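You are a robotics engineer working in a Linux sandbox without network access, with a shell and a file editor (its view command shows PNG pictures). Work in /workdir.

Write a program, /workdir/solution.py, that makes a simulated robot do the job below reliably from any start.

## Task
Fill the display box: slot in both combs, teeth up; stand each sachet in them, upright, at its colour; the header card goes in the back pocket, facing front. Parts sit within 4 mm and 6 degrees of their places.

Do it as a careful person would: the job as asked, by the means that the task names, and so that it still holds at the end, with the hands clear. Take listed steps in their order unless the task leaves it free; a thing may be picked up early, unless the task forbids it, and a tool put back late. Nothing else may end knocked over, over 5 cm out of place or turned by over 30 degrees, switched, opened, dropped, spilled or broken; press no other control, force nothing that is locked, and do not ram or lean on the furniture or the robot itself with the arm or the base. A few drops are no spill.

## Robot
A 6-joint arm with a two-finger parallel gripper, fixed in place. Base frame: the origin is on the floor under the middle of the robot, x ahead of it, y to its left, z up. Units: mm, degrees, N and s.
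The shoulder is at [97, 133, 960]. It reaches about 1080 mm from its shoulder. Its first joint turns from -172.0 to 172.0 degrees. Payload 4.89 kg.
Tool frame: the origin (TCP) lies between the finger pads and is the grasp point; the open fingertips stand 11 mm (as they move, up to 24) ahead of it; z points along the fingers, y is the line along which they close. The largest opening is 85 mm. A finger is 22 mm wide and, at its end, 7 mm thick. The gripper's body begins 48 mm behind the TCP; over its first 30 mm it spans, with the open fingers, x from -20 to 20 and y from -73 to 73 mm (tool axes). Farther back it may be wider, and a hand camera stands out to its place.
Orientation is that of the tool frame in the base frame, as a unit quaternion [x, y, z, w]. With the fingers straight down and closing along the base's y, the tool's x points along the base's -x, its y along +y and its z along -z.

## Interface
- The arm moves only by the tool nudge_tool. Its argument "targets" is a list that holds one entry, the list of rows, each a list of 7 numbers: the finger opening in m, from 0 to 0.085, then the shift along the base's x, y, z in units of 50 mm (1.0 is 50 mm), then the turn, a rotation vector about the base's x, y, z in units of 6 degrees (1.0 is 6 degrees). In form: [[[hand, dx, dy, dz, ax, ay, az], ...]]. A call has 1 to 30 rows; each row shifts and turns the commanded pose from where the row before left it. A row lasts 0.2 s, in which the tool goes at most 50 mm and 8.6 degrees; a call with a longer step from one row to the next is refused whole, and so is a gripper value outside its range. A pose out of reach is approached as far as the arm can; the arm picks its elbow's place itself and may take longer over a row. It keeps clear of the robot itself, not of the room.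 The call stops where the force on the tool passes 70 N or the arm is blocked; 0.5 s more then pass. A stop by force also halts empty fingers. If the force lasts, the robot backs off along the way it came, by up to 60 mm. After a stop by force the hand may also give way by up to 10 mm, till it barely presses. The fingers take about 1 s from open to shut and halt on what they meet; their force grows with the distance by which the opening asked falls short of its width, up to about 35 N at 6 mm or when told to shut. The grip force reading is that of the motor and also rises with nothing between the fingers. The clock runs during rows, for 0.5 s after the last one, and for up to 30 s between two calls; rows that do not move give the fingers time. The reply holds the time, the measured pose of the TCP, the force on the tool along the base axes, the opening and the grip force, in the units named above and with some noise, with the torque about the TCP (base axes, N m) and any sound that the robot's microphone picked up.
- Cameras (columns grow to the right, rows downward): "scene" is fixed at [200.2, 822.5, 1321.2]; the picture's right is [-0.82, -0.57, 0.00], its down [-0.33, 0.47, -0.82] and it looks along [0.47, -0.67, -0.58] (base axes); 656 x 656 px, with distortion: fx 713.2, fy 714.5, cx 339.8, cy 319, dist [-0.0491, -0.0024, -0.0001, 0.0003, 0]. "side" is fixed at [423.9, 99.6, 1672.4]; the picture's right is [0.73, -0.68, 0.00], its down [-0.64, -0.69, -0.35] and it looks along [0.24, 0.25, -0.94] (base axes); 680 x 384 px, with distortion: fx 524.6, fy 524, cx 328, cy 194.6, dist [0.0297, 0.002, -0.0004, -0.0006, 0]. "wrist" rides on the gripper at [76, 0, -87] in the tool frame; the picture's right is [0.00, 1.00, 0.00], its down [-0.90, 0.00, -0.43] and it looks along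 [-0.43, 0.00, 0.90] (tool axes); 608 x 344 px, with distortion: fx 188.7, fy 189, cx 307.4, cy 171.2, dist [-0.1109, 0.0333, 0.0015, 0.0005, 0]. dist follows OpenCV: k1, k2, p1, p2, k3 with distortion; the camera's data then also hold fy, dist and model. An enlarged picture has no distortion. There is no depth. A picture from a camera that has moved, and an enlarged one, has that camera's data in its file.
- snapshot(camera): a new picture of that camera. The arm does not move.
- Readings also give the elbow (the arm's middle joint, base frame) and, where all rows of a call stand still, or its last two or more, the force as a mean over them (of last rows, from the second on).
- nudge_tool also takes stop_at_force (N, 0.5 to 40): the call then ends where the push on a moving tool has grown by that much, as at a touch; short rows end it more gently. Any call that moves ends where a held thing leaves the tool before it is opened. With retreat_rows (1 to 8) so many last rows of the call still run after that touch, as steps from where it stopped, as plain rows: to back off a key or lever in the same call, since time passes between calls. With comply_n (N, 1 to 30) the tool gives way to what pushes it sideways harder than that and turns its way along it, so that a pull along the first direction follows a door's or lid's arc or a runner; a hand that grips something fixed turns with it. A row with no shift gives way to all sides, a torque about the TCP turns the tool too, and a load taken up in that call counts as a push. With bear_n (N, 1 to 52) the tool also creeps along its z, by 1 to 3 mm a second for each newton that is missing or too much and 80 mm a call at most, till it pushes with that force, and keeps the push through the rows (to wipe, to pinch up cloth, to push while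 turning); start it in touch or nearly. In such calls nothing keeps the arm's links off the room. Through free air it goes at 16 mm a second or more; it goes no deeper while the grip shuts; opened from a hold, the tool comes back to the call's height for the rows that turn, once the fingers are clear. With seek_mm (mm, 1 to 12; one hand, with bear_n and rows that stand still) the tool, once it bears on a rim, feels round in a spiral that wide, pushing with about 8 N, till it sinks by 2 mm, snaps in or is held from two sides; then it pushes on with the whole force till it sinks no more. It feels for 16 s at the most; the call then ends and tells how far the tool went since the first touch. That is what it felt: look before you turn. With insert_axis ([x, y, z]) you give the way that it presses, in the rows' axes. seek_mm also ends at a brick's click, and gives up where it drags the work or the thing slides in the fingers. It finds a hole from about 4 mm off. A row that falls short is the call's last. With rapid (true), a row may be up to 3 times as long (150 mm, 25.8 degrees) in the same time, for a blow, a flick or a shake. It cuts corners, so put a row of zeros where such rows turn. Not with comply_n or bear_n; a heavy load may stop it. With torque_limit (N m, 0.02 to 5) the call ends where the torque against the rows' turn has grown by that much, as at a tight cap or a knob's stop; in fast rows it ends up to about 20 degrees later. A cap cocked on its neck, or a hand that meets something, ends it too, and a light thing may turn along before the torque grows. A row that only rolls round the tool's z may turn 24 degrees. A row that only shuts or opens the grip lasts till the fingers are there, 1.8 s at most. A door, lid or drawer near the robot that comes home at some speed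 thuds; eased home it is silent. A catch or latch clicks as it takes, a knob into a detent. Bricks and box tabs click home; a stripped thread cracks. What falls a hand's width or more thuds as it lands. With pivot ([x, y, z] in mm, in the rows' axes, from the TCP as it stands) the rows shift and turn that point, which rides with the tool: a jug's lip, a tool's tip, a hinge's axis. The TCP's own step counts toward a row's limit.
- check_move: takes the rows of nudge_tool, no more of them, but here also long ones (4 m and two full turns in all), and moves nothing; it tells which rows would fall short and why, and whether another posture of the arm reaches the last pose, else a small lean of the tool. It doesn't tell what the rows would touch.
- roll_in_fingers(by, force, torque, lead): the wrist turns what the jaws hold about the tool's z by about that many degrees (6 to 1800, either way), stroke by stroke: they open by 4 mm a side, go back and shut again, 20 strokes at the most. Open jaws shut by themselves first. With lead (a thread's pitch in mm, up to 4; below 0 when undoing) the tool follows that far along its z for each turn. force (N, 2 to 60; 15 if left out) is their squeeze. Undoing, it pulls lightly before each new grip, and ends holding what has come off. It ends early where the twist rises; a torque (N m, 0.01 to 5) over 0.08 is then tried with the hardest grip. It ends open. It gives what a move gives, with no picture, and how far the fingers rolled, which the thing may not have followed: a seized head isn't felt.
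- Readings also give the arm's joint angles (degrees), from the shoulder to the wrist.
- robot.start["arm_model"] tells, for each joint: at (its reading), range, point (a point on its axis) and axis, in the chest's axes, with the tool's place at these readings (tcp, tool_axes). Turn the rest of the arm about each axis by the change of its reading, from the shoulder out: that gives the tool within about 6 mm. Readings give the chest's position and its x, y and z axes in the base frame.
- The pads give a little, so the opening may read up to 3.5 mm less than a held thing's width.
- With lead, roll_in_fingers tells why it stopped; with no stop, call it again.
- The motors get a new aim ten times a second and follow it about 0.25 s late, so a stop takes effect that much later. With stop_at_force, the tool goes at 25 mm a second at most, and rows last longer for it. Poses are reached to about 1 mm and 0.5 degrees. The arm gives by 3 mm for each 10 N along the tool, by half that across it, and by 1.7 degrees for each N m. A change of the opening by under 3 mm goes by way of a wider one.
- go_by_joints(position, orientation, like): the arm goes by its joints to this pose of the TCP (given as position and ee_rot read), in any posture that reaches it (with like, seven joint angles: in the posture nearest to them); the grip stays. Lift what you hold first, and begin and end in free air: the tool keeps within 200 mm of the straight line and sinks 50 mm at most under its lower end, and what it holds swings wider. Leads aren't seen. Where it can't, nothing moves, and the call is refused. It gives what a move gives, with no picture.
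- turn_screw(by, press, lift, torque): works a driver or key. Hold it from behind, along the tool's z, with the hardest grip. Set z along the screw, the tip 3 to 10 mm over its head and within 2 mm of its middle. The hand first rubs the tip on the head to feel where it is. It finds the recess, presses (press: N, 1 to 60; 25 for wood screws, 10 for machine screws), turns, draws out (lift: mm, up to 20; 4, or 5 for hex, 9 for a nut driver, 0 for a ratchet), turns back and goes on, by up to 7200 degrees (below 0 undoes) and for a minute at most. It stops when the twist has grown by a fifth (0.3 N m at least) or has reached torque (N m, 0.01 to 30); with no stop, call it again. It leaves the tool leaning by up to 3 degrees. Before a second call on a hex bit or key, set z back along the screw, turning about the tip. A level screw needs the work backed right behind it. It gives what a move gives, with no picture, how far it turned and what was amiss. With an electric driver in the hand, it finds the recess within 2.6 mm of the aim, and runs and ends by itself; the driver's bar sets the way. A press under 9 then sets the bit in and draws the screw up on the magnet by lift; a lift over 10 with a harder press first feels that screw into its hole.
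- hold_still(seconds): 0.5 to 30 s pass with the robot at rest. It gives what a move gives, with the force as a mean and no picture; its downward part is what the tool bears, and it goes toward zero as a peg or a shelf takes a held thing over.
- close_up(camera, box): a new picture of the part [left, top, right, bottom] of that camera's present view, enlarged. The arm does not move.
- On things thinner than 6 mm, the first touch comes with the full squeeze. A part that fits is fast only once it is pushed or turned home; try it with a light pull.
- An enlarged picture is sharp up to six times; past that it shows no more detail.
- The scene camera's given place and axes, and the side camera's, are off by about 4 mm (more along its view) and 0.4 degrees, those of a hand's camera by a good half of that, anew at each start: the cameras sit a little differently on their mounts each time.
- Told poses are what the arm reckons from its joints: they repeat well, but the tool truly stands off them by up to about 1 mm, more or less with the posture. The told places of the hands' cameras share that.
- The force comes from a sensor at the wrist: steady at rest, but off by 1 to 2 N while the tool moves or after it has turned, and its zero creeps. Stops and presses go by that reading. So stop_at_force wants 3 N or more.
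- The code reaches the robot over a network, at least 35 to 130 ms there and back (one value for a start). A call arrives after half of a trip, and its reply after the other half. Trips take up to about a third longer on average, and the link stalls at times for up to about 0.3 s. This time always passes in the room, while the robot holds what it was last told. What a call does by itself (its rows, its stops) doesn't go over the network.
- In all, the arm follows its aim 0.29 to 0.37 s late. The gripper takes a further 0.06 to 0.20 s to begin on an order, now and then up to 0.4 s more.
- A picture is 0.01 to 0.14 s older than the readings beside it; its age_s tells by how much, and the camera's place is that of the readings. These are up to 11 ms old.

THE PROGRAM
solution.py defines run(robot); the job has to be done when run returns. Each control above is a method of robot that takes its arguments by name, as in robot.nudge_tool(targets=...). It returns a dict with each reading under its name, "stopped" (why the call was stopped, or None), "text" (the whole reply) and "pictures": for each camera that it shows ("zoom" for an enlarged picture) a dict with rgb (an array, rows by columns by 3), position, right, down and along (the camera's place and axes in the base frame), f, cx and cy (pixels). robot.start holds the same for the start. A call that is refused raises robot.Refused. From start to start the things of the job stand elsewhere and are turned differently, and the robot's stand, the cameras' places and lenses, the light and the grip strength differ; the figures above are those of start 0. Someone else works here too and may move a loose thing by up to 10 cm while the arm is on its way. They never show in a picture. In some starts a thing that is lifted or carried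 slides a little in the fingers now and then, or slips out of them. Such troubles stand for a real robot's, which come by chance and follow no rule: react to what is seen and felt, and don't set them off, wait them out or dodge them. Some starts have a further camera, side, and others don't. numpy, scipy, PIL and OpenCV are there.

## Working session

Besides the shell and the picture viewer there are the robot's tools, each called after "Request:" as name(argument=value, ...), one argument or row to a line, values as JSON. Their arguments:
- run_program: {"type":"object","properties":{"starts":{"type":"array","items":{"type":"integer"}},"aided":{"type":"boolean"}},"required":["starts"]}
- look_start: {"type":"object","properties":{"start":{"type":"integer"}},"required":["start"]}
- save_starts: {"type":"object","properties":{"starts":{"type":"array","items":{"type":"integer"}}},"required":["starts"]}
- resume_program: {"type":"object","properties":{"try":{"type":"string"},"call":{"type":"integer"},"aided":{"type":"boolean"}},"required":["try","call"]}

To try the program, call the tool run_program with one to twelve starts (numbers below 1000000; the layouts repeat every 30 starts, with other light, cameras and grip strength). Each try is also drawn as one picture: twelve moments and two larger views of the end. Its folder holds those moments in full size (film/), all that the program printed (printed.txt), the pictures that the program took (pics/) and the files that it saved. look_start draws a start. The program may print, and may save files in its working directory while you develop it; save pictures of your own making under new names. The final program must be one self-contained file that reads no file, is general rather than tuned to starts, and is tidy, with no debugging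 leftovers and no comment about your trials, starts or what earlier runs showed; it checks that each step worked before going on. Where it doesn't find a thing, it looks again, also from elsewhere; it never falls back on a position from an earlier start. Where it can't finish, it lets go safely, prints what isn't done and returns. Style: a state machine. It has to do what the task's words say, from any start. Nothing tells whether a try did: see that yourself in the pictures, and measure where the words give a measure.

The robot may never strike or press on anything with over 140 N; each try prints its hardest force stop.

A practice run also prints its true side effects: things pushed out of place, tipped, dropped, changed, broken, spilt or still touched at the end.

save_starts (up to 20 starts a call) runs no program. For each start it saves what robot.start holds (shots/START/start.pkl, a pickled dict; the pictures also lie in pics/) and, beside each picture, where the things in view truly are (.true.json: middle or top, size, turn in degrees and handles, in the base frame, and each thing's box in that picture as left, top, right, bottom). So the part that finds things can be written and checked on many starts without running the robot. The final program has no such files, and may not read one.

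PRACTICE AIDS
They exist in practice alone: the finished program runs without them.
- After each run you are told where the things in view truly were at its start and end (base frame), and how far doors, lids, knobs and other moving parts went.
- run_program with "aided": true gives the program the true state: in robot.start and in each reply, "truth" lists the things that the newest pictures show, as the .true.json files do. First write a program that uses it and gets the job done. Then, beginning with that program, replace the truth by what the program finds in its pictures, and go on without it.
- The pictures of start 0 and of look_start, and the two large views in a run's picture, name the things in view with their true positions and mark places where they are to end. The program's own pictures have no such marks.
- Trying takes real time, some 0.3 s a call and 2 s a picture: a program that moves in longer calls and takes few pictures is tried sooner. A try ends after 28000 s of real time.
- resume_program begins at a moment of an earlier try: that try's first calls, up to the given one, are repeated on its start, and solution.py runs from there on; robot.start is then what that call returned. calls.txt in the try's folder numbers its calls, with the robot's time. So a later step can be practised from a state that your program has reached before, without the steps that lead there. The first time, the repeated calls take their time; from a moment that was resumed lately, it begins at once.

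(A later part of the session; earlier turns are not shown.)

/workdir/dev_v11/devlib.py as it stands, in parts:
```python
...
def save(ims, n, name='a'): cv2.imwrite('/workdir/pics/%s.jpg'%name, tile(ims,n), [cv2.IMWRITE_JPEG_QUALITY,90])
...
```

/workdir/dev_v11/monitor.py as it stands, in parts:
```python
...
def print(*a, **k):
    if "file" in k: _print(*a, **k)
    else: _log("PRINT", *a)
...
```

```bash
cd /workdir/dev; cat p9_job.py
```

```text
# ---------------------------------------------------------------- the job

TABLE_HEIGHTS = np.arange(660.0, 781.0, 20.0)
SURVEY_SPOTS = ((-260, -60), (-140, -210), (140, -210), (260, -90),
                (-380, -170), (-200, 20), (0, -120), (360, -190))
SURVEY_STANCES = ((90, 280), (55, 250), (125, 300))
SEEK_SPOTS, SEEK_RADIUS, SEEK_HEIGHT = ((-140, -40), (0, -130), (140, -40), (0, 30)), 160.0, 220.0
MAX_ATTEMPTS, MAX_SEARCHES, MAX_MISSES, MAX_MISHAPS = 6, 10, 2, 40
TOUCH_FORCE, FIRST_LIFT, SAFE_HEIGHT = 4.0, 30.0, 200.0
SQUEEZE, SEAM_WIDTH, WIDTH_CHANGE = 8.0, 4.3, 0.25
SEAM_REACH, SLIDE_ROOM, MAX_SLIDE, MAX_PIVOT, EARLY_TOUCH = 18.0, 15.0, 8.0, 3.0, 2.0
SEARCH_STEPS, PROBE_STEPS = (0, 0, 1, -1, 2, -2), (0, 1, -1, 2, -2, 3, -3, 0.3)
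BOX_YIELD, PARTING_LEAN = 0.7, 2.0
HOOK_GAP, DRAW_LENGTHS, PUSH_LENGTHS = 18.0, range(5, 31, 5), (15, 25)
SHIFT_LIMIT, ANGLE_LIMIT = 4.0 + 1.5, 6.0 + 2.0     # what the task allows, and the scatter of a measurement


def box_spots(start):
    """Where to look for the box: wherever the fixed cameras show stripes, then all round the robot."""
    fixed = [View(picture) for name, picture in start["pictures"].items() if name != "wrist"]
    height = np.median(TABLE_HEIGHTS)
    spots = [box.pose[:3, 3] for box in box_candidates(fixed, SHOULDER + 400 * X, 750, [height], 8.0, 2)[:3]]
    return spots + [transform(pose(*SHOULDER[:2], height, rz=turn), 700 * X) for turn in (35, 0, 70, -35, -70)]


@dataclass
class Handling:
    """How the part at hand is taken to its place, and how far that has got."""
    kind: Kind
    grip: np.ndarray                # the tool's planned pose in the part's frame
    turn: float                     # of the part in its place
    origin: np.ndarray = None       # the part's pose in its rack
    stance: np.ndarray = None       # from that to the pose in which it is stood there after a fall
    grasped: np.ndarray = None      # the part's pose in the tool's frame as the fingers shut
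    width: float = None             # between the fingers then
    released: np.ndarray = None     # the tool's pose as it let go in the box
    delivered: bool = False
    box_confirmed: bool = False
    retaken: bool = False
    jams: int = 0
    searches: int = 0
    misses: int = 0                 # of the fingers at it since it fell


class Job:
    """The state machine. Each state is a method that returns the next state."""

    def __init__(self, robot):
        self.robot, self.arm = robot, Arm(robot)
        self.box, self.places, self.box_moved = None, [], False
        self.waiting, self.filled = [], {}      # the parts in the racks, and the part in each place
        self.fallen = {}                        # the parts that lie about, each with its handling
        self.emptied = []                       # the blocks of rack that parts were taken from
        self.place = self.part = self.handling = None
        self.attempts, self.mishaps = Counter(), 0
        self.box_spots, self.stances = iter(2 * box_spots(robot.start)), itertools.cycle(SURVEY_STANCES)

    def run(self):
        state = self.find_box
        while state:
            try:
                state = state()
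            except (Mishap, self.robot.Refused) as mishap:
                print(f"{state.__name__}: {mishap}")
                self.mishaps += 1
                if self.mishaps < MAX_MISHAPS:
                    state = self.recover
                else:
                    state = self.give_up if self.mishaps < MAX_MISHAPS + 3 else self.report

    # -- what is known

    @property
    def holding(self):
        return self.part is not None and self.part.holder is self.arm

    @property
    def lost(self):
        """Whether the part at hand has been lifted and is now neither held nor in a rack or a place."""
        lifted = self.handling is not None and self.handling.origin is not None
        return lifted and (self.part in self.fallen or self.part not in self.bodies)

    @property
    def standing(self):
        return [self.box, *self.filled.values(), *self.waiting, *self.fallen] if self.box else []

    @property
    def bodies(self):
        return self.standing + [self.part] * self.holding

    @property
    def kind(self):
        return self.handling.kind

    @property
    def target(self):
        return self.box.pose @ self.place.local @ pose(rz=self.handling.turn)

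    @property
    def front(self):
        """The box's frame, turned if need be so that y points away from the robot."""
        away = self.box.pose[:2, 1] @ (self.box.pose[:2, 3] - SHOULDER[:2]) > 0
        return self.box.pose @ pose(rz=0 if away else 180)

    def empty_places(self):
        return [place for place in self.places if place not in self.filled]

    def racks(self):
        return self.emptied + [Body("rack", KINDS[part.shape].rack, upright(part)) for part in self.waiting]

    def note_fallen(self):
        self.fallen[self.part], self.handling.delivered = self.handling, False

    def rescue_plan(self, push=0.0):
        """How to take up the fallen part at hand, were the box pushed back by so much; or None."""
        shape, believed = self.part.shape, self.box.pose
        self.box.pose = believed @ pose(y=push)
        others = [body for body in self.bodies[1:] if body is not self.part]
        slots = [rack.pose for rack in self.emptied
                 if rack.shape is KINDS[shape].rack and not overlaps(Body("part", shape, rack.pose), others)]
        others += [Body("box", HOLLOW_BOX if shape is COMB else BOX, self.box.pose), *self.racks()]
        plan = choose_rescue(self.part, self.box.pose @ self.place.local, slots, others, believed[2, 3])
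        self.box.pose = believed
        return plan

    def blocked(self, part, heights):
        """Whether a fallen thing lies over the part, between two heights from its upper edge."""
        length, _, top = part.shape.size
        points = transform(part.pose, grid(np.linspace(-0.5, 0.5, 15) * length, 0, top + np.arange(*heights, 5.0)))
        return any(body.distance(points) < 8 for body in self.fallen)

    def covered(self, part):
        return self.blocked(part, (-25, 30))

    def open_places(self):
        """The empty places of the earliest step that can still be worked on."""
        empty = self.empty_places()
        if any(place.shape is COMB for place in empty):
            empty = [place for place in empty if place.shape is not SACHET]
        empty = [place for place in empty if self.attempts[place] < MAX_ATTEMPTS
                 and not self.blocked(place.occupant(self.box), (-place.shape.size[2], 80))]
        return [place for place in empty if place.shape is empty[0].shape]

    def next_place(self):
        """The first open place for which a part stands ready, and those parts; or None."""
        for place in self.open_places():
            suited = [part for part in self.waiting if place.suits(part) and not self.covered(part)]
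            if suited:
                return place, suited
        return None

    def others_go_first(self, fallen):
        """Whether a part of the fallen one's shape is still to be placed, which may give that one room."""
        work = self.next_place()
        return work is not None and work[0].shape is fallen.shape

    def in_reach(self, shift):
        """Whether the combs and the card that wait could be placed, were the box so much farther off."""
        farther = shifted(self.box.pose, shift * self.front[:3, 1])
        options = [[choose_grip(part, farther @ place.local, []) for part in self.waiting if place.suits(part)]
                   for place in self.empty_places() if place.shape is not SACHET]
        return all(any(grips) for grips in options if grips)

    def box_has_room(self, shift):
        """Whether the box could stand so much farther off."""
        walls = transform(self.box.pose, BOX.skin()) + shift * self.front[:3, 1]
        return all(body.distance(walls) > 5 for body in self.waiting + self.racks())

    def missing(self):
        """How many parts of each sort have not been found, the card first: it would pass for a green sachet."""
        wanted = Counter((place.shape, place.colour) for place in reversed(self.empty_places()))
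        return wanted - Counter((part.shape, part.colour) for part in [*self.waiting, *self.fallen])

    # -- moving and looking

    def outline(self):
        """Points, in the tool's frame, on the hand and on what it holds, also where that would be after a slide."""
        points = [WRIST_SKIN, hand_shape(self.arm.opening).skin(12.0)]
        if self.holding:
            points += [transform(self.part.local @ pose(z=-slide), self.part.shape.skin(8.0)) for slide in (0, SLIDE_ROOM)]
        return np.concatenate(points)

    def travel(self, goal):
        self.arm.move(*route(self.arm.aim, goal, self.outline(), self.standing), rest=1)

    def rise(self):
        height = max(0.0, self.box.pose[2, 3] + SAFE_HEIGHT - self.arm.pose[2, 3])
        clear = leaned(shifted(self.arm.pose, height * Z), self.arm.pose[:3, 3] - 80 * Z, 15, passing=True)
        if clear is not None:
            self.arm.move(clear, step=15)

    def look_from(self, tool, pivot, shown):
        """A picture of the points shown from that pose, leaned to be reached and raised to be clear of things."""
        for height in np.arange(0, 100, 20):
            goal = leaned(shifted(tool, height * Z), pivot, 45)
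            if goal is not None and clearance([goal], self.outline(), self.standing) > 10:
                self.travel(goal)
                return self.arm.look(shown)
        raise Mishap("the camera cannot get to its place")

    def look_down(self, point, yaw, height, shown, pitch=0.0):
        return self.look_from(pose(*point, rz=yaw) @ pose(ry=-pitch) @ pose(30, 0, height) @ DOWN, point, shown)

    def look_around(self, point, yaw, height, span):
        return self.look_down(point, yaw, height, point + grid((-span, span), (-span, span), (0, 100)))

    def look_beside(self, part, tool, side):
        """A picture of a standing part from just over the grasp, a little to one side of its plane."""
        step = side * KINDS[part.shape].side_step * part.pose[:3, 1]
        return self.look_from(shifted(tool, step + 60 * Z), tool[:3, 3] - 60 * Z, part.corners())

    def look_facing(self, part, side):
        """A picture of one face of a standing part, with both its ends."""
        foot = upright(part)
        point = transform(foot, (0, side * 0.5 * part.shape.size[2], 0))
        return self.look_down(point, heading(foot) - side * 90, part.shape.size[2] + 100, part.corners())

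    def look_into_box(self):
        """Two pictures of all that is in the box, which is searched for if it is not where it was."""
        if not self.search_box(self.look_around(self.box.pose[:3, 3], heading(self.front) + 90, 280, 220)):
            self.search_box(self.look_around(self.box.pose[:3, 3], heading(self.front) + 45, 280, 220))
        return [self.look_down(transform(self.front, (x, -30, 0)), heading(self.front) + 90, 240,
                               self.box.corners() + 40 * Z) for x in (-70, 70)]

    def box_guesses(self, view, believed):
        """Where the box was, then where the view shows its colours and those of the parts in it."""
        yield believed
        pattern = pattern_of(self.box) + [(colour, weight / SLOTS, transform(place.local, points))
                                          for place, part in self.filled.items() if place.shape is not COMB
                                          for colour, weight, points in pattern_of(part)]
        for _, matrix in candidates(pattern, [view], believed[:3, 3], 160, heading(believed) + np.arange(-60, 61, 3), 3.0, 4):
            yield matrix

    def search_box(self, view):
        """Refit the box in a view that shows it whole. Short of a sure fit, the colours decide among the guesses."""
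        believed, fits = self.box.pose, []
        for guess in self.box_guesses(view, believed):
            self.box.pose = guess
            agreement = measure(self.box, [view], self.bodies, 14.0)
            if agreement > SURE_FIT:
                return True
            fits.append((colour_match(self.box, [view], self.bodies) + 0.3 * agreement, agreement, self.box.pose))
        _, agreement, best = max(fits, key=lambda fit: fit[0])
        self.box.pose = best if agreement else believed
        return agreement > 0

    def box_is_there(self):
        return measure(self.box, [self.arm.look(self.box.corners())], self.bodies) or self.handling.box_confirmed

    def confirm(self, place, views):
        """Count the place as filled only if its part is seen in it, in the views or else from close by."""
        part = self.filled.setdefault(place, place.occupant(self.box))

        def sits(views):
            part.local = place.local
            if not measure(part, views, self.bodies):
                return False
            shift, angle = misplacement(part, self.box.pose @ place.local)
            return shift < SHIFT_LIMIT and angle < ANGLE_LIMIT

        if views and sits(views):
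            return True
        for side in np.array([1, -1]) * near_side(part):
            view = self.look_facing(place.occupant(self.box), side)
            measure(self.box, [view], self.bodies, 8.0)
            if sits([view]):
                return True
        del self.filled[place]
        return False

    # -- the part in the hand

    def check_grip(self):
        if not self.arm.gripping or self.arm.width > self.kind.width + 2.0:
            raise Mishap(f"the {self.part.name} is not between the fingers")

    def take_hold(self, over, *way):
        """Go to the first pose, feel the way through the others and shut the fingers."""
        self.travel(over)
        if self.arm.move(*way, step=10, touch=1.5 * TOUCH_FORCE):
            raise Mishap(f"the fingers met something at the {self.part.name}")
        if self.kind.feel:
            self.arm.move(shifted(way[-1], -self.kind.feel * uphill(way[-1])), step=1.2, touch=TOUCH_FORCE)
        self.arm.set_fingers(max(0.0, self.kind.width - SQUEEZE))
        self.check_grip()

    def measure_hold(self):
        """Correct the part's pose in the hand, and return how far it has slid down since the grasp.

        A comb is seen. A sachet is felt, for it thins towards its seam. The card shows it only at a touch.
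        """
        self.check_grip()
        grasped = self.handling.grasped
        if self.part.shape is SACHET and self.arm.width < SEAM_WIDTH:
            self.part.local = grasped @ pose(z=inverse(grasped)[2, 3] - SACHET_SIZE[2] - SEAM_REACH)
        if self.part.shape is COMB:
            believed, self.part.local = self.part.local, grasped @ pose(z=-11)
            view = self.arm.look(self.part.corners())
            if fit_edges(self.part, [view], [], [(3, 1.5, 14, 0, 9, 0)], (3, 0.7, 15, 0.1, 4, 0.3)) < 0.45:
                self.part.local = believed
        return -twist(inverse(grasped) @ self.part.local)[2]
< truncated lines 302-384 >
...more spots, and then from other stances, until every part is found."""
        self.arm.opening, self.waiting = 85.0, [part for part in self.waiting if self.covered(part)]
        centre = transform(self.front, (0, -60, RACK_FLOOR))
        for turn, height in itertools.islice(self.stances, len(SURVEY_STANCES)):
            views = []
            for spot in SURVEY_SPOTS:
                views.append(self.look_around(transform(self.front, (*spot, 0)), heading(self.front) + turn, height, 330))
                if len(views) >= 4 and len(views) % 2 == 0:
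                    for (shape, colour), wanted in self.missing().items():
                        self.waiting += find_standing(shape, colour, wanted, views, centre, 480, self.bodies)
                    if not self.missing():
                        return self.choose if self.filled or self.box_moved or self.in_reach(5) else self.draw_box
        return self.choose

    def draw_box(self):
        """Hook the empty box by its near wall, and draw it as much nearer as there is room for."""
        length = max((length for length in DRAW_LENGTHS if self.box_has_room(-length)), default=0)
        self.shove_box(transform(self.front, (0, INNER_Y[0] + HOOK_GAP + 8, RIM - 12)), 0, -self.front[:3, 1], length)
        return self.recover

    def push_box(self):
        """Push the box back by its tall wall, if that gives the fingers room at the fallen part."""
        self.box_moved = True
        for length in PUSH_LENGTHS:
            if self.box_has_room(length) and self.in_reach(length) and self.rescue_plan(length):
                tip = transform(self.box.pose, (0, BOX_HALF_Y - WALL - HOOK_GAP - 11, RIM + 4))
                self.shove_box(tip, 90, self.box.pose[:3, 1], length)
                return self.recover
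        return self.retrieve

    def choose(self):
        """Take up the first empty place for which there is a part; after a failure, with another part.

        Before the next step begins, go back to any part that was left lying.
        """
        work, places, self.handling = self.next_place(), self.open_places(), None
        for part, handling in self.fallen.items():
            vacant = [place for place in self.empty_places() if place.suits(part)]
            if vacant and handling.searches < MAX_SEARCHES and not self.others_go_first(part):
                self.part, self.handling, self.place = part, handling, vacant[0]
                return self.seek
        if work is None:
            self.attempts.update(places * MAX_ATTEMPTS)
            return self.choose if places else self.inspect
        self.place, suited = work
        self.part = suited[self.attempts[self.place] % len(suited)]
        self.attempts[self.place] += 1
        return self.approach

    def approach(self):
        """Plan the grip, and measure the part from close by."""
        plan = choose_grip(self.part, self.box.pose @ self.place.local, self.bodies)
        if plan is None:
            raise Mishap(f"no grip on the {self.part.name} reaches its place")
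        self.handling = Handling(KINDS[self.part.shape], *plan)
        self.arm.opening = self.kind.opening
        grasp = upright(self.part) @ self.handling.grip
        nearer = near_side(self.part)
        views = [self.look_facing(self.part, nearer)] if self.part.shape is CARD else []
        for side, enough in ((nearer, SURE_FIT), (-nearer, 0.0)):
            views.append(self.look_beside(self.part, grasp, side))
            if locate(self.part, views, self.bodies) > enough:
                return self.grasp
        raise Mishap(f"the {self.part.name} is not where it was")

    def grasp(self):
        foot, grip = upright(self.part), self.handling.grip
        tools = picking(foot, grip, self.kind)
        if tools is None:
            return self.choose
        self.take_hold(*tools[:2])
        in_plane = twist(grip @ inverse(self.arm.pose) @ foot) * (1, 0, 1, 0, 1, 0)
        self.part.holder, self.part.local = self.arm, inverse(grip) @ pose(*in_plane)
        self.handling.grasped, self.handling.origin, self.handling.width = self.part.local, self.part.pose, self.arm.width
        self.waiting.remove(self.part)
        self.emptied.append(Body("rack", self.kind.rack, self.part.pose))
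        return self.lift

    def lift(self):
        """Draw the part out of its slot; stand it back and take it anew if it does not stay firm in the fingers."""
        for height, step in ((FIRST_LIFT, 10), (self.kind.lifted - RACK_FLOOR, 25)):
            self.arm.move(self.over_rack(height), step=step)
            if not self.hold_is_firm():
                print(f"the {self.part.name} slid in the fingers")
                return self.put_back
        return self.carry

    def carry(self):
        """Bring the part high over its place, and see that the box is still there."""
        self.check_grip()
        self.travel(self.way_in()[0])
        self.handling.delivered = True
        self.measure_hold()
        return self.insert if self.box_is_there() else self.follow_box

    def follow_box(self):
        """Look for the box from higher up, the part still in the hand."""
        believed = self.box.pose
        for turn in (90, 45):
            if self.search_box(self.look_around(believed[:3, 3], heading(self.front) + turn, 280, 220)):
                self.handling.box_confirmed = norm(twist(inverse(believed) @ self.box.pose)) < 2.0
                return self.go_on
        raise Mishap("the box is not to be seen")

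    def go_on(self):
        """After a hitch, bring the part to its place once more if that is still worth trying."""
        self.attempts[self.place] += 1
        in_reach = placing(self.target, inverse(self.part.local), self.part.shape)
        return self.carry if in_reach and self.attempts[self.place] <= MAX_ATTEMPTS else self.put_back

    def insert(self):
        """Line the part up over its slot, feel it through the mouth and lower it until it touches."""
        if self.arm.move(self.way_in()[1], step=10, touch=TOUCH_FORCE, rest=1):
            raise Mishap(f"the {self.part.name} met something over the box")
        if not self.box_is_there():
            return self.follow_box
        if self.handling.jams:
            self.measure_hold()
        aside = SEARCH_STEPS[self.handling.jams] * self.target[:3, :2] @ self.kind.search
        hover, *entry, through, deep = (shifted(tool, aside) for tool in self.way_in()[1:])
        self.arm.move(hover)
        if entry:
            touched = self.arm.move(entry[0], step=1.2, touch=TOUCH_FORCE)
            if touched and self.touched_early():
                print(f"the {self.part.name} slid in the fingers")
                self.arm.move(hover, step=10)
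                return self.put_back
            over = (self.arm.pose[2, 3] - entry[0][2, 3] + 3.0) * Z * touched
            self.arm.move(*(shifted(tool, over) for tool in entry), step=2, touch=2 * TOUCH_FORCE)
        if not (self.arm.move(through, step=1.2, touch=TOUCH_FORCE) or self.has_pivoted()):
            self.arm.move(shifted(deep, -3 * Z), step=3, touch=TOUCH_FORCE)
            self.check_grip()
            return self.release
        print(f"the {self.part.name} caught on the way in")
        self.handling.jams, self.handling.box_confirmed = self.handling.jams + 1, False
        self.arm.move(hover, step=10)
        return self.insert if self.handling.jams < len(SEARCH_STEPS) else self.put_back

    def release(self):
        """Let go. A sachet leans away from the one before it meanwhile, or the finger would tip that over."""
        if self.part.shape is SACHET:
            self.arm.move(turned(self.arm.aim, self.target[:3, 3], PARTING_LEAN * self.box.pose[:3, 1]))
        self.handling.released = self.arm.aim
        self.box.pose = shifted(self.box.pose, BOX_YIELD * self.kind.sway * near_end(self.target) * self.target[:3, 0])
        self.let_go()
        self.filled[self.place] = self.place.occupant(self.box)
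        return self.check

    def check(self):
        """See that the part sits in its place."""
        views = []
        if self.part.shape is not CARD:
            free_side = np.sign(self.part.pose[:3, 1] @ self.box.pose[:3, :3] @ (1, -1, 0))
            views.append(self.look_beside(self.part, self.target @ self.handling.grip, free_side))
            measure(self.box, views, self.bodies)
        if self.confirm(self.place, views):
            return self.choose
        print(f"the {self.place.name} does not sit right")
        return self.seek if self.part.shape is SACHET or self.handling.retaken else self.retake

    def retake(self):
        """Take hold of the part where it was let go, and draw it out of the box for another try."""
        self.handling.retaken, self.arm.opening = True, 2 * self.kind.release
        self.take_hold(shifted(self.handling.released, 50 * uphill(self.handling.released)), self.handling.released)
        self.part.attach(self.arm)
        self.arm.move(*reversed(self.way_in()[1:-1]), step=5)
        return self.carry

    def put_back(self):
        """Stand the part in the rack."""
        self.check_grip()
        seat, over = self.over_rack(0), self.over_rack(FIRST_LIFT)
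        if self.handling.stance is not None or norm(self.arm.aim[:2, 3] - over[:2, 3]) > 4:
            self.travel(self.over_rack(self.kind.lifted - RACK_FLOOR))
            self.arm.move(over, step=10, touch=TOUCH_FORCE)
        for step in (0, 1, -1, 0.3) if self.handling.stance is None else self.kind.probe * np.array(PROBE_STEPS):
            aside = step * self.handling.origin[:3, 1]
            if step:
                self.arm.move(shifted(self.arm.aim, 8 * Z), step=4)
                self.arm.move(shifted(seat, aside + (self.arm.aim - seat)[2, 3] * Z), touch=TOUCH_FORCE)
            self.arm.move(shifted(seat, aside - 6 * Z), step=2, touch=TOUCH_FORCE)
            if self.arm.pose[2, 3] < seat[2, 3] + 8:
                break
        self.let_go()
        self.note_fallen()
        return self.seek

    def recover(self):
        """Get clear; then go on with the part in the hand, seek it if it is lost, or look afresh."""
        if not self.places:
            self.box = None
            return self.find_box
        if self.holding and not self.arm.gripping:
            self.part.attach(None)
        if not self.holding and (self.arm.gripping or self.arm.opening == 0):
            self.arm.set_fingers(min(85.0, self.arm.width + 6.0))
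        self.rise()
        if self.holding:
            return self.go_on if self.handling.stance is None else self.put_back
        if self.lost and self.handling.searches < MAX_SEARCHES:
            return self.seek
        self.look_into_box()
        return self.survey

    def seek(self):
        """Look round the spot where the part was last known: it may stand in its place or its rack, or lie askew."""
        self.handling.searches += 1
        self.rise()
        self.arm.opening, likeliest = 85.0, self.part.pose
        height = max([SEEK_HEIGHT] + [body.corners()[:, 2].max() - self.box.pose[2, 3] + 100 for body in self.fallen])
        views = self.look_into_box()
        if self.handling.delivered and self.confirm(self.place, views):
            return self.choose
        for _ in range(2):
            away = (likeliest[:3, 3] - SHOULDER)[:2]
            spot = np.r_[SHOULDER[:2] + away * max(1.0, (MIN_REACH + 200) / norm(away)), self.box.pose[2, 3]]
            shown = spot + grid((-SEEK_RADIUS, SEEK_RADIUS), (-SEEK_RADIUS, SEEK_RADIUS), (0, 100))
            views = [self.look_down(spot + self.front[:3, :2] @ offset, heading(self.front) + 90, height, shown)
                     for offset in SEEK_SPOTS]
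            self.fallen.pop(self.part, None)
            self.part.pose = self.handling.origin
            if locate(self.part, views, self.bodies) > FAIR_FIT:
                self.waiting.append(self.part)
                return self.choose
            self.part.pose = likeliest
            if self.part.shape is CARD:
                break
            likeliest, agreement = find_fallen(self.part, views, spot, SEEK_RADIUS, self.bodies + self.racks())
            self.part.pose = likeliest
            if agreement > FAIR_FIT:
                self.note_fallen()
                return self.retrieve if self.handling.searches < MAX_SEARCHES else self.choose
        if self.part.shape is COMB and self.others_go_first(self.part):     # it may lie against the other comb
            self.part.pose = self.handling.origin
            self.note_fallen()
            return self.choose
        return self.survey

    def retrieve(self):
        """Take a fallen part where the fingers have room, and lift it clear."""
        handling, plan = self.handling, self.rescue_plan()
        if plan is None or handling.misses == MAX_MISSES:
            print(f"the fingers have no room at the fallen {self.part.name}")
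            handling.misses = 0
            if self.others_go_first(self.part):
                return self.choose
            if self.part.shape is COMB and not self.box_moved:
                return self.push_box
            handling.searches = MAX_SEARCHES
            return self.choose
        handling.misses += 1
        handling.kind, handling.grip, handling.turn, handling.origin, handling.stance = plan
        self.arm.opening, grasp = self.kind.opening, self.part.pose @ handling.grip
        self.take_hold(*way_to(grasp))
        del self.fallen[self.part]
        along_pads = twist(inverse(grasp) @ self.arm.pose) * (1, 0, 1, 0, 1, 0)
        self.part.holder, self.part.local = self.arm, inverse(handling.grip @ pose(*along_pads))
        handling.grasped, handling.misses = self.part.local, 0
        self.arm.move(shifted(self.arm.aim, BACK_OFF * uphill(grasp)), step=8)
        return self.carry if handling.stance is None else self.put_back

    def inspect(self):
        """Look over all but the combs, which are hidden now; go back to any place that turns out empty."""
        self.arm.opening = 85.0
        views = self.look_into_box()
        for place in [place for place in self.filled if place.shape is not COMB]:
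            self.confirm(place, views)
        return self.survey if self.open_places() else self.report

    def give_up(self):
        """Set down what is in the hand, and get clear."""
        if self.holding:
            self.arm.move(shifted(self.arm.aim, (self.box.pose[2, 3] - self.part.pose[2, 3]) * Z), step=3, touch=TOUCH_FORCE)
            self.let_go()
        if self.box:
            self.rise()
        return self.report

    def report(self):
        if not self.places:
            print("Not done: the box was not found.")
        elif self.empty_places():
            print("Not done:", ", ".join(place.name for place in self.empty_places()))
        else:
            print("The display box is filled.")


def run(robot):
    Job(robot).run()
```

```bash
cd /workdir/dev; cat p8_rescue.py p7_plan.py
```

```text
# ---------------------------------------------------------------- taking up a part that has fallen
# One that stands or leans is pinched by its faces. A comb then goes straight to its place if that grip
# allows it; else the part is stood upright in an empty slot of a rack.
# One that lies flat is first spanned by its long edges and stood in such a slot on its end.

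BACK_OFF, MAX_TILT, TIP_GAP, LYING, MAX_SLOPE, SPAN_ROOM = 45.0, 58.0, 3.0, 45.0, 0.12, 8.0
PINCH_OPENINGS = (22.0, 15.0, 10.0)
UPRIGHT = [pose(rz=turn) for turn in (0, 180)]


def on_end(shape):
    return [turn @ pose(z=shape.size[0] / 2, ry=end) @ inverse(shape.middle) for turn in UPRIGHT for end in (-90, 90)]


def pinches(shape):
    """Grips on the faces, near the upper edge, that have the pads on the part and the palm off it; and their costs."""
    half_x, _, top = shape.size / (2, 2, 1)
    spots = [(x, top) for x in np.linspace(12 - half_x, half_x - 12, 7)]
    spots += itertools.product((-half_x, half_x), np.arange(45, top, 12))
    pads, palm = grid((-10, 0, 10), 0, (16, 22)), grid((-10, 0, 10), 0, (-18, -30))
    for (x, z), pitch, side, shallow in itertools.product(spots, np.arange(-45, 46, 15), (0, 180), (0, 1)):
        grip = pose(x, 0, z) @ pointing(side, pitch) @ pose(z=2 - 12 * shallow)
        on = [np.all(np.abs(transform(inverse(shape.middle) @ grip, points)) <= shape.size / 2, axis=1).mean()
              for points in (pads, palm)]
        if on[0] > 0.8 and on[1] == 0:
            yield grip, abs(pitch) / 30 + abs(x) / 40 + 2 * shallow


def spans(shape, opening):
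    """Grips across the long edges, the hand slanting and the corners of its fingertips just short of them; and their costs."""
    half_x, _, half_z = shape.size / 2
    for x, roll, face, side, slant in itertools.product(np.linspace(17 - half_x, half_x - 17, 7), (-20, -10, 0, 10, 20),
                                                        (-90, 90), (0, 180), (-45, -35, 35, 45)):
        square = shape.middle @ pose(x, rx=roll + face) @ pose(rz=side)
        depth = half_z * np.sin(np.radians(abs(roll))) - TIP_GAP
        grip = square @ pose(z=depth, ry=slant) @ pose(11 * np.sign(slant), 0, -fingertip(opening))
        yield grip, 8 + abs(roll) / 5 + abs(half_x - 45 - x * np.sign(grip[0, 2])) / 40


@cache
def hand_points(kind):
    return np.r_[WRIST_SKIN, hand_shape(kind.opening).skin(7.0), hand_shape(kind.width - 2).skin(7.0)]


def way_to(grasp):
    """The tool poses on the way to a fallen part."""
    back = grasp @ pose(z=-BACK_OFF)
    return shifted(back, BACK_OFF * Z), back, grasp @ pose(z=-BACK_OFF / 2), grasp


def choose_rescue(part, place, slots, others, table):
    """The best kind of hold and grip for a fallen part, with its turn in the place, or a slot and stance; or None."""
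    def room(tools, kind):
        grasp, hand = tools[-1], hand_points(kind)
        reached = [*tools, shifted(grasp, 2 * BACK_OFF * Z)]
        if tilt_of(grasp) > MAX_TILT or any(leaned(tool, tool[:3, 3], 0) is None for tool in reached):
            return 0.0
        return min(clearance(tools, hand, others), transform(grasp, hand)[:, 2].min() - table)

    def takings(matrix, kind, grips):
        for grip, cost in grips:
            gap = room(way_to(matrix @ grip), kind)
            if gap > 0:
                yield cost + tilt_of(matrix @ grip) / 15 + 40 / kind.opening - min(gap, 5.0), kind, grip

    shape, usual = part.shape, KINDS[part.shape]
    pinched, span = [replace(usual, opening=opening) for opening in PINCH_OPENINGS], min(85.0, shape.size[2] + SPAN_ROOM)
    spanned = replace(usual, width=shape.size[2], opening=span, release=span, feel=10.0)
    by_faces = list(pinches(shape))
    options = [option for kind in pinched for option in takings(part.pose, kind, by_faces)]
    if lean_of(part.pose) > LYING:
        level = [(grip, cost) for grip, cost in spans(shape, span) if abs((part.pose @ grip)[2, 1]) < MAX_SLOPE]
        options += takings(part.pose, spanned, level)
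    options.sort(key=lambda option: option[0])
    for (_, kind, grip), turn, slot in itertools.product(options if shape is COMB else [], (0, 180), slots[:1]):
        if kind is not spanned and abs(grip[0, 3]) < max(kind.holds) + 10 and placing(place @ pose(rz=turn), grip, shape):
            return kind, grip, turn, slot, None
    for _, kind, grip in options:
        stands = [(room([slot @ stance @ grip], kind), slot, stance)
                  for slot, stance in itertools.product(slots, on_end(shape) if kind is spanned else UPRIGHT)]
        for gap, slot, stance in sorted(stands, key=lambda stand: -stand[0]):
            if gap > 2.0 and (kind is not spanned or any(takings(slot @ stance, pinched[1], by_faces))):
                return kind, grip, 0, slot, stance
    return None
# ---------------------------------------------------------------- how each part is handled

@dataclass(frozen=True)
class Kind:
    """How to handle a kind of part. Heights are those of its foot over the foot of the box."""
    width: float                # between the shut fingers
    opening: float              # of the fingers as they come down round it
    release: float              # and as they leave it
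    holds: tuple                # where along it the fingers may take it
    depths: tuple               # of the grasp point under its top, with the hand upright and at full pitch
    max_pitch: float            # of the hand, within the part's plane
    side_step: float            # of the camera, to see its face
    lifted: float               # clear of its rack and its neighbours
    high: float                 # clear of all that is in the box before it
    hover: float                # just over the mouth of its slot
    mouth: float
    seat: float
    search: tuple               # the step aside after it has caught on the mouth
    rack: Shape
    tilt: float = 0.0           # within its plane, if it goes in by one corner
    sway: float = 0.0           # of that corner, to either side of its place
    max_lean: float = 0.0       # out of its plane, which its rack and its slot leave room for
    feel: float = 0.0           # how far the fingers feel on past the grasp, for what it lies on
    probe: float = 1.0          # the step aside as it feels for the slot of a rack after a fall


KINDS = {
    COMB: Kind(width=4.0, opening=22.0, release=10.0, holds=tuple(PITCH * np.arange(-3, 4)), depths=(-1.0, -1.0),
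               max_pitch=55, side_step=0.0, lifted=68.0, high=80.0, hover=60.0, mouth=RIM, seat=FLOOR,
               search=(0.0, 1.2), rack=rack_shape((156, 44, 12)), tilt=4.0, sway=2.0, probe=0.8),
    SACHET: Kind(width=5.0, opening=22.0, release=8.5, holds=(-15.0, 0.0, 15.0), depths=(10.0, 2.0),
                 max_pitch=35, side_step=45.0, lifted=112.0, high=128.0, hover=62.0, mouth=FLOOR + COMB_SIZE[2],
                 seat=FLOOR + SPINE, search=(2.0, 0.0), rack=rack_shape((86, 31, 24)), max_lean=4.0, probe=3.0),
    CARD: Kind(width=3.0, opening=50.0, release=9.0, holds=(-55.0, -28.0, 0.0, 28.0, 55.0), depths=(10.0, 10.0),
               max_pitch=50, side_step=60.0, lifted=62.0, high=130.0, hover=90.0, mouth=RIM, seat=FLOOR,
               search=(0.0, 0.9), rack=rack_shape((126, 26, 22)), tilt=7.0, sway=3.5, max_lean=7.0),
}
POCKET_PLAY, AIR_LEAN, THROUGH, CORNER_DEPTH = 1.6, 12.0, 10.0, 7.0


@dataclass(eq=False)
class Place:
    """Where a part belongs, in the box's frame."""
    name: str
    shape: Shape
    local: np.ndarray
    colour: str = None

    def suits(self, part):
        return part.shape is self.shape and part.colour == self.colour

    def occupant(self, box):
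        """A part that stands exactly in this place."""
        return Body(self.name, self.shape, self.local, self.colour, holder=box)


def places_in(box):
    places = [Place(f"{name} comb", COMB, pose(0, y, FLOOR)) for name, y in zip(("back", "front"), GUIDES_Y)]
    for slot in range(SLOTS):
        colour = box.colour[slot * len(box.colour) // SLOTS]
        local = pose((slot - (SLOTS - 1) / 2) * PITCH, MIDDLE_Y, KINDS[SACHET].seat, rz=90)
        places.append(Place(f"{colour} sachet in slot {slot + 1}", SACHET, local, colour))
    return places + [Place("header card", CARD, pose(0, POCKET_Y, FLOOR))]


def upright(part):
    """The part's pose once the fingers have righted it in its slot."""
    foot = transform(part.pose, (0, 0, 12)) - 12 * Z
    return pose(*foot, rz=heading(part.pose))


def near_side(part):
    """The sign of the part's y that points to the robot."""
    return np.sign(part.pose[:3, 1] @ (SHOULDER - part.pose[:3, 3]))


def near_end(target):
    """The sign of the pose's x that points to the robot."""
    return np.sign(target[:3, 0] @ (SHOULDER - target[:3, 3]))


def holding(foot, height, grip, max_lean):
    """The tool pose that holds a part with its foot at a height over the pose foot, or None."""
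    raised = shifted(foot, height * Z)
    return leaned(raised @ grip, raised[:3, 3], max_lean, raised[:3, 0])


def lean_of(matrix):
    """How far a part leans out of the upright plane."""
    return abs(np.degrees(np.arcsin(matrix[2, 1])))


def picking(foot, grip, kind):
    """The tool poses over the part, at the grasp and with the part lifted, or None."""
    grasp = holding(foot, 0, grip, kind.max_lean)
    if grasp is None:
        return None
    over = shifted(grasp, (kind.depths[0] + FINGERTIP + 16) * Z)
    tools = [leaned(over, over[:3, 3], 6), grasp, holding(foot, kind.lifted - RACK_FLOOR, grip, 2 * kind.max_lean)]
    return None if any(tool is None for tool in tools) else tools


def placing(target, grip, shape):
    """The tool poses with the part high over its place, hovering, through the mouth, and at its deepest.

    A comb or the card fits its slot closely from end to end. So it goes in by one corner, short of the
    slot's end, and slides to that end before the other corner comes down: three more poses after hovering.
    """
    def held(height, max_lean, motion=np.eye(4)):
        return holding(target, height - kind.seat, motion @ grip, max_lean)

    kind, end = KINDS[shape], near_end(target)
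    way, sway = [held(kind.hover, 0)], pose(end * kind.sway)
    if kind.tilt:
        corner = end * shape.size[0] / 2
        tilt = pose(corner, ry=end * kind.tilt) @ pose(-corner)
        way = [held(kind.hover, AIR_LEAN, inverse(sway) @ tilt)]
        way += [held(kind.mouth - CORNER_DEPTH, AIR_LEAN, motion) for motion in (inverse(sway) @ tilt, sway @ tilt, sway)]
    tools = [held(kind.high, AIR_LEAN), *way, held(kind.mouth - THROUGH, kind.max_lean, sway)]
    if any(tool is None for tool in tools):
        return None
    slope = np.tan(np.radians(lean_of(tools[-1] @ inverse(grip))))
    depth = min(kind.mouth - kind.seat, POCKET_PLAY / max(slope, 1e-3))
    return tools + [shifted(tools[-1], (THROUGH - depth) * Z)]


def choose_grip(part, target, bodies):
    """The tool's pose in the part's frame, and the turn of the target, that suit both ends best."""
    kind, foot = KINDS[part.shape], upright(part)
    pitches = np.arange(-kind.max_pitch, kind.max_pitch + 1, 5)
    turns = (0,) if part.shape is CARD else (0, 180)
    options = []
    for hold, pitch, side in itertools.product(kind.holds, pitches, (0, 180)):
        depth = np.interp(abs(pitch), (0, kind.max_pitch), kind.depths)
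        grip = pose(hold, 0, part.shape.size[2] - depth) @ pointing(side, pitch)
        pick = picking(foot, grip, kind)
        for turn in turns if pick else ():
            place = placing(target @ pose(rz=turn), grip, part.shape)
            rolls = place and [posture(tool)[2] for tool in (pick[1], place[-1])]
            if place and max(np.abs(rolls)) < MAX_ROLL - 10:
                leans = sum(lean_of(tool @ inverse(grip)) for tool in (pick[1], place[-1]))
                strain = max(posture(tool)[0] for tool in pick + place) - (MAX_STRETCH - 15)
                swing = abs(rolls[0] - rolls[1]) + abs(rolls[0]) / 4
                cost = max(-pitch, 1.5 * pitch) / 10 + abs(hold) / 25 + 2 * leans + max(strain, 0) / 8 + swing / 60
                options.append((cost, grip, turn, pick + place))
    others = [body for body in bodies if body is not part]
    for _, grip, turn, tools in sorted(options, key=lambda option: option[0]):
        if clearance(tools, WRIST_SKIN, others) > 3.0:
            return grip, turn
    return None
```

```bash
cd /workdir/dev; sed -n 298,388p p9_job.py; cat p6_arm.py
```

```text
            view = self.arm.look(self.part.corners())
            if fit_edges(self.part, [view], [], [(3, 1.5, 14, 0, 9, 0)], (3, 0.7, 15, 0.1, 4, 0.3)) < 0.45:
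                self.part.local = believed
        return -twist(inverse(grasped) @ self.part.local)[2]

    def hold_is_firm(self):
        """Whether the part still lies in the fingers as it was grasped."""
        steady = abs(self.arm.width - self.handling.width) < WIDTH_CHANGE
        return self.measure_hold() < MAX_SLIDE and steady

    def has_pivoted(self):
        """Whether the part has turned in the fingers, as a long one does when only its end touches."""
        before = self.part.local
        self.measure_hold()
        return abs(twist(inverse(before) @ self.part.local)[4]) > MAX_PIVOT

    def touched_early(self):
        """Whether a touch came with the part believed over the box. It has slid by that much, which is noted."""
        gap = self.part.corners()[:, 2].min() - self.box.corners()[:, 2].max()
        if gap > EARLY_TOUCH:
            self.part.local = self.part.local @ pose(z=-gap)
        return gap > EARLY_TOUCH

    def over_rack(self, height):
        """The tool pose that holds the part so high over the floor of the slot that it came from."""
        stance = np.eye(4) if self.handling.stance is None else self.handling.stance
        tool = holding(self.handling.origin, height, stance @ inverse(self.part.local), AIR_LEAN)
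        if tool is None:
            raise Mishap(f"the rack of the {self.part.name} is out of reach")
        return tool

    def way_in(self):
        tools = placing(self.target, inverse(self.part.local), self.part.shape)
        if tools is None:
            raise Mishap(f"the place of the {self.place.name} is out of reach")
        return tools

    def let_go(self):
        """Open the fingers a little and draw them off the part."""
        self.arm.set_fingers(self.kind.release)
        self.part.attach(None)
        self.arm.move(shifted(self.arm.aim, 50 * uphill(self.arm.aim)), step=15)

    def shove_box(self, tip, turn, way, length):
        """Bring the shut fingertips to a point just short of a wall of the box, and move the box by that wall."""
        ends = (tip, tip + (HOOK_GAP + length) * way)
        far = max(ends, key=lambda end: norm(end - SHOULDER))
        hook = leaned(pose(*far) @ pointing(heading(self.front) + turn) @ pose(z=-FINGERTIP), far, 25)
        self.box_moved, self.arm.opening = True, 0.0
        if hook is None:
            raise Mishap("the box is out of reach")
        first, last = (shifted(hook, end - far) for end in ends)
        self.travel(first @ pose(z=-50))
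        self.arm.move(first, last, step=5, touch=2 * TOUCH_FORCE)
        self.box.pose = shifted(self.box.pose, length * way)

    # -- states

    def find_box(self):
        """Look closely at the next spot where the box may be."""
        spot = next(self.box_spots, None)
        if spot is None:
            return self.report
        view = self.look_around(spot, bearing(spot), 320, 400)
        for candidate in box_candidates([view], spot, 330, TABLE_HEIGHTS, 4.0)[:2]:
            self.box = face_box(candidate, [view])
            if self.box:
                return self.calibrate_camera
        return self.find_box

    def calibrate_camera(self):
        """See the box from several sides to learn how the hand camera really sits."""
        for height in (200, 230):
            views = []
            for turn, pitch in ((180, 0), (120, 35), (60, 35), (0, 0), (90, 0)):
                views.append(self.look_down(self.box.pose[:3, 3], heading(self.front) + turn, height + pitch / 2,
                                            self.box.corners(), pitch))
                if not pitch:
                    self.search_box(views[-1])
            box = face_box(self.box, views[-2:])
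            if box and calibrate(box, views, least=3) and calibrate(box, views, least=4):
                self.box, self.places = box, places_in(box)
                return self.survey
        raise Mishap("the pictures of the box do not agree")

    def survey(self):
        """Look round the box from ever more spots, and then from other stances, until every part is found."""
        self.arm.opening, self.waiting = 85.0, [part for part in self.waiting if self.covered(part)]
        centre = transform(self.front, (0, -60, RACK_FLOOR))
        for turn, height in itertools.islice(self.stances, len(SURVEY_STANCES)):
            views = []
# ---------------------------------------------------------------- the arm

SHOULDER, WRIST_LENGTH, WRIST_OFFSET, WRIST_LINK = np.array([60.0, 0.0, 960.0]), 242.0, 133.0, 100.0
MIN_REACH, MAX_STRETCH, SPARE_STRETCH, MAX_ROLL = 400.0, 806.0, 6.0, 170.0
WIDE_GAP, EMPTY_WIDTH, STRIDE = 15.0, 0.8, 40.0
DOWN = pose(ry=180)
WRIST_SKIN = wrist_shape().skin(12.0)


class Mishap(Exception):
    """A step did not go as planned."""


def pointing(yaw, pitch=0.0):
    """Fingers down, the camera looking along yaw; pitch swings the fingers that way too."""
    return pose(rz=yaw) @ pose(ry=-pitch) @ DOWN


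def bearing(point):
    return np.degrees(np.arctan2(point[1] - SHOULDER[1], point[0] - SHOULDER[0]))


def tilt_of(tool):
    return np.degrees(np.arccos(np.clip(-tool[2, 2], -1, 1)))


def uphill(tool):
    """The steepest way up along the pads."""
    way = Z - tool[2, 1] * tool[:3, 1]
    return way / norm(way)


def posture(tool):
    """How far upper arm and forearm stretch for this pose, and the first and last joint's angles."""
    wrist = tool[:3, 3] - WRIST_LENGTH * tool[:3, 2] - SHOULDER
    first = np.arctan2(wrist[1], wrist[0]) - np.arcsin(min(1.0, WRIST_OFFSET / norm(wrist[:2])))
    side = np.array([-np.sin(first), np.cos(first), 0.0])
    link = np.cross(tool[:3, 2], side)
    link /= norm(link)
    last = np.arctan2(link @ tool[:3, 1], -link @ tool[:3, 0])
    return norm(wrist - WRIST_OFFSET * side - WRIST_LINK * link), np.degrees(first), np.degrees(last)


def tilt_and_yaw(tool):
    """The tool's tilt from fingers down, as a rotation vector, and its yaw as the last joint counts it."""
    axis = np.cross(-Z, tool[:3, 2])
    tilt = tilt_of(tool) * axis / max(norm(axis), 1e-9)
    _, first, last = posture(tool)
    return np.r_[tilt[:2], first - last + wrapped(heading(pose(0, 0, 0, *-tilt) @ tool @ DOWN) - first + last)]


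def between(start, end, step):
    """Poses on the way from start to end, at most step mm and 7 degrees apart."""
    first, last = (np.r_[tool[:3, 3], tilt_and_yaw(tool)] for tool in (start, end))
    count = int(max(norm((last - first)[:3]) / step, norm((last - first)[3:]) / 7.0)) + 1
    return [pose(*values[:5]) @ pointing(values[5]) for values in np.linspace(first, last, count + 1)[1:]]


def leaned(tool, pivot, limit, axis=None, passing=False):
    """The pose, leaned towards the robot about a level axis just enough to be reached, or None.

    The arm's spare stretch is used only at the limit of the lean. Unless the hand is just passing,
    the pose must also leave room to the robot and to the last joint's end.
    """
    across = pose(rz=bearing(pivot))[:3, 1]
    axis = -across if axis is None else -np.sign(axis @ across) * axis
    for angle in np.arange(0, limit + 0.01, 0.5):
        candidate = turned(tool, pivot, angle * axis)
        stretch, _, last = posture(candidate)
        if stretch <= MAX_STRETCH + SPARE_STRETCH * (angle == limit):
            roomy = abs(last) <= MAX_ROLL and norm((candidate[:3, 3] - SHOULDER)[:2]) > MIN_REACH
            return candidate if roomy or passing else None
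    return None


class Arm:
    """Moves the tool to poses of the base frame, and takes pictures with the hand camera."""

    def __init__(self, robot):
        self.robot, self.reading = robot, robot.start
        self.lens = robot.start["pictures"]["wrist"]
        self.camera = inverse(self.pose) @ View(self.lens).told
        self.mount = np.zeros(6)
        self.opening = 85.0
        self.aim = self.pose        # the commanded pose, which the measured one scatters round

    @property
    def pose(self):
        matrix = pose(*self.reading["position"])
        matrix[:3, :3] = Rotation.from_quat(self.reading["ee_rot"]).as_matrix()
        return matrix

    @property
    def width(self):
        return self.reading["gripper_width"]

    @property
    def gripping(self):
        return self.width > self.opening + EMPTY_WIDTH

    def move(self, *targets, step=STRIDE, touch=None, rest=0):
        """Go through the poses. With touch (N), stop at a contact and return whether there was one."""
        poses = [self.aim]
        for target in targets:
            poses += between(poses[-1], target, step)
        poses += poses[-1:] * rest
        rows = [[self.opening / 1000, *(b[:3, 3] - a[:3, 3]) / 50, *twist(b @ inverse(a))[3:] / 6]
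                for a, b in zip(poses, poses[1:])]
        options = {"stop_at_force": touch} if touch else {}
        for first in range(0, len(rows), 30):
            self.reading = self.robot.nudge_tool(targets=[np.array(rows[first:first + 30]).tolist()], **options)
            self.aim, stopped = self.pose, self.reading["stopped"]
            if touch and stopped and "as much as was asked" in stopped:
                return True
            if stopped:
                raise Mishap(stopped)
        miss = twist(inverse(poses[-1]) @ self.pose)
        if norm(miss[:3]) > 6.0:
            raise Mishap("the arm fell short of its aim")
        if norm(miss[:3]) < 2.0:
            self.aim = poses[-1] @ pose(*0.25 * miss)
        return False

    def set_fingers(self, opening):
        self.opening = opening
        self.move(rest=3)

    def look(self, points, border=15.0):
        """An enlarged picture that just holds the points."""
        height, width = self.lens["rgb"].shape[:2]
        local = transform(inverse(self.pose @ self.camera), points)
        rays = np.c_[np.clip(local[:, :2] / np.maximum(local[:, 2:], 10.0), -1.7, 1.7), np.ones(len(local))]
        pixels = cv2.projectPoints(rays, np.zeros(3), np.zeros(3), lens_matrix(self.lens),
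                                   np.array(self.lens["dist"], float))[0][:, 0]
        low, high = np.clip([pixels.min(axis=0) - border, pixels.max(axis=0) + border], 0, (width, height))
        half = np.clip(np.max((high - low) / (width, height)), 0.3, 1.0) * np.array([width, height]) / 2
        middle = np.clip((low + high) / 2, half, (width, height) - half)
        reply = self.robot.close_up(camera="wrist", box=np.round(np.r_[middle - half, middle + half]).astype(int).tolist())
        return View(reply["pictures"]["zoom"], self.mount, Body("hand", hand_shape(self.width), self.pose))


def clearance(tools, points, bodies):
    """The least gap between the bodies and some points of the tool frame, over several poses."""
    cloud = np.concatenate([transform(tool, points) for tool in tools])
    cloud = cloud[cloud[:, 2] < max((body.corners()[:, 2].max() for body in bodies), default=0) + 30]
    return min((body.distance(cloud) for body in bodies if len(cloud)), default=30.0)


def route(start, goal, points, bodies):
    """Waypoints from start to goal that lift the points of the tool frame clear over the bodies.

    They cross at the least height that leaves a wide gap, else as high as the arm can.
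    """
    def passed(tool):
        return leaned(tool, tool[:3, 3] - 100 * Z, 30, passing=True)

    def gap(way):
        return clearance([tool for a, b in zip(way, way[1:]) for tool in between(a, b, 10.0)], points, bodies)

    least, found = min(WIDE_GAP, 0.8 * clearance([start, goal], points, bodies)), None
    for height in max(start[2, 3], goal[2, 3]) + np.arange(0, 260, 15):
        over = [tool if height - tool[2, 3] < 1 else passed(shifted(tool, (height - tool[2, 3]) * Z)) for tool in (start, goal)]
        if any(tool is None for tool in over):
            continue
        across = [over[0], *map(passed, between(*over, STRIDE)[:-1]), over[1]]
        if all(tool is not None for tool in across) and gap([start, *across, goal]) >= least:
            found = [start, *across, goal]
            if gap(across) >= WIDE_GAP:
                break
    if found is None:
        raise Mishap("there is no free way for the hand")
    return [b for a, b in zip(found, found[1:]) if not np.allclose(a, b)]
```

```bash
cd /workdir; cat dev/tile.py; python3 - <<'E'
from PIL import Image, ImageDraw
import glob,os
fs=sorted(glob.glob('runs/050_start243/pics/*_zoom.png'))
print([os.path.basename(f)[:3] for f in fs][:70])
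sel=[f for f in fs if 22<=int(os.path.basename(f)[:3])<=112]
W,H=320,220
im=Image.new('RGB',(W*5,H*((len(sel)+4)//5)))
for i,f in enumerate(sel):
    a=Image.open(f).convert('RGB'); a.thumbnail((W,H)); d=ImageDraw.Draw(a); d.text((3,3),os.path.basename(f)[:3],fill=(255,255,0)); im.paste(a,(W*(i%5),H*(i//5)))
im.save('pics/m243.png'); print(im.size)
E
```

```text
import sys,cv2,numpy as np
out=sys.argv[1]; n=int(sys.argv[2]); sc=float(sys.argv[3]); ims=[]
for f in sys.argv[4:]:
    im=cv2.imread(f); im=cv2.resize(im,None,fx=sc,fy=sc,interpolation=cv2.INTER_CUBIC if sc>1 else cv2.INTER_AREA)
    cv2.putText(im,f.split('/')[-1][:-4],(5,18),0,0.55,(0,255,255),1,cv2.LINE_AA); ims.append(im)
h=max(i.shape[0] for i in ims); w=max(i.shape[1] for i in ims)
rows=(len(ims)+n-1)//n
o=np.zeros((rows*h,n*w,3),np.uint8)
for k,i in enumerate(ims):
    o[k//n*h:k//n*h+i.shape[0],k%n*w:k%n*w+i.shape[1]]=i
cv2.imwrite(out,o,[cv2.IMWRITE_JPEG_QUALITY,92] if out.endswith('jpg') else [])
['002', '005', '007', '010', '012', '015', '017', '020', '022', '024', '027', '039', '041', '043', '046', '048', '050', '053', '056', '062', '064', '072', '074', '076', '079', '082', '085', '087', '089', '091', '099', '100', '103', '105', '108', '109', '112', '114', '117', '118', '121', '123', '126', '127', '130', '132', '135', '136', '139', '141', '161', '164', '166', '168', '170', '172', '174', '176', '179', '184', '186', '188', '189', '192', '194', '197', '198', '200', '202', '206']
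(1600, 1320)
```

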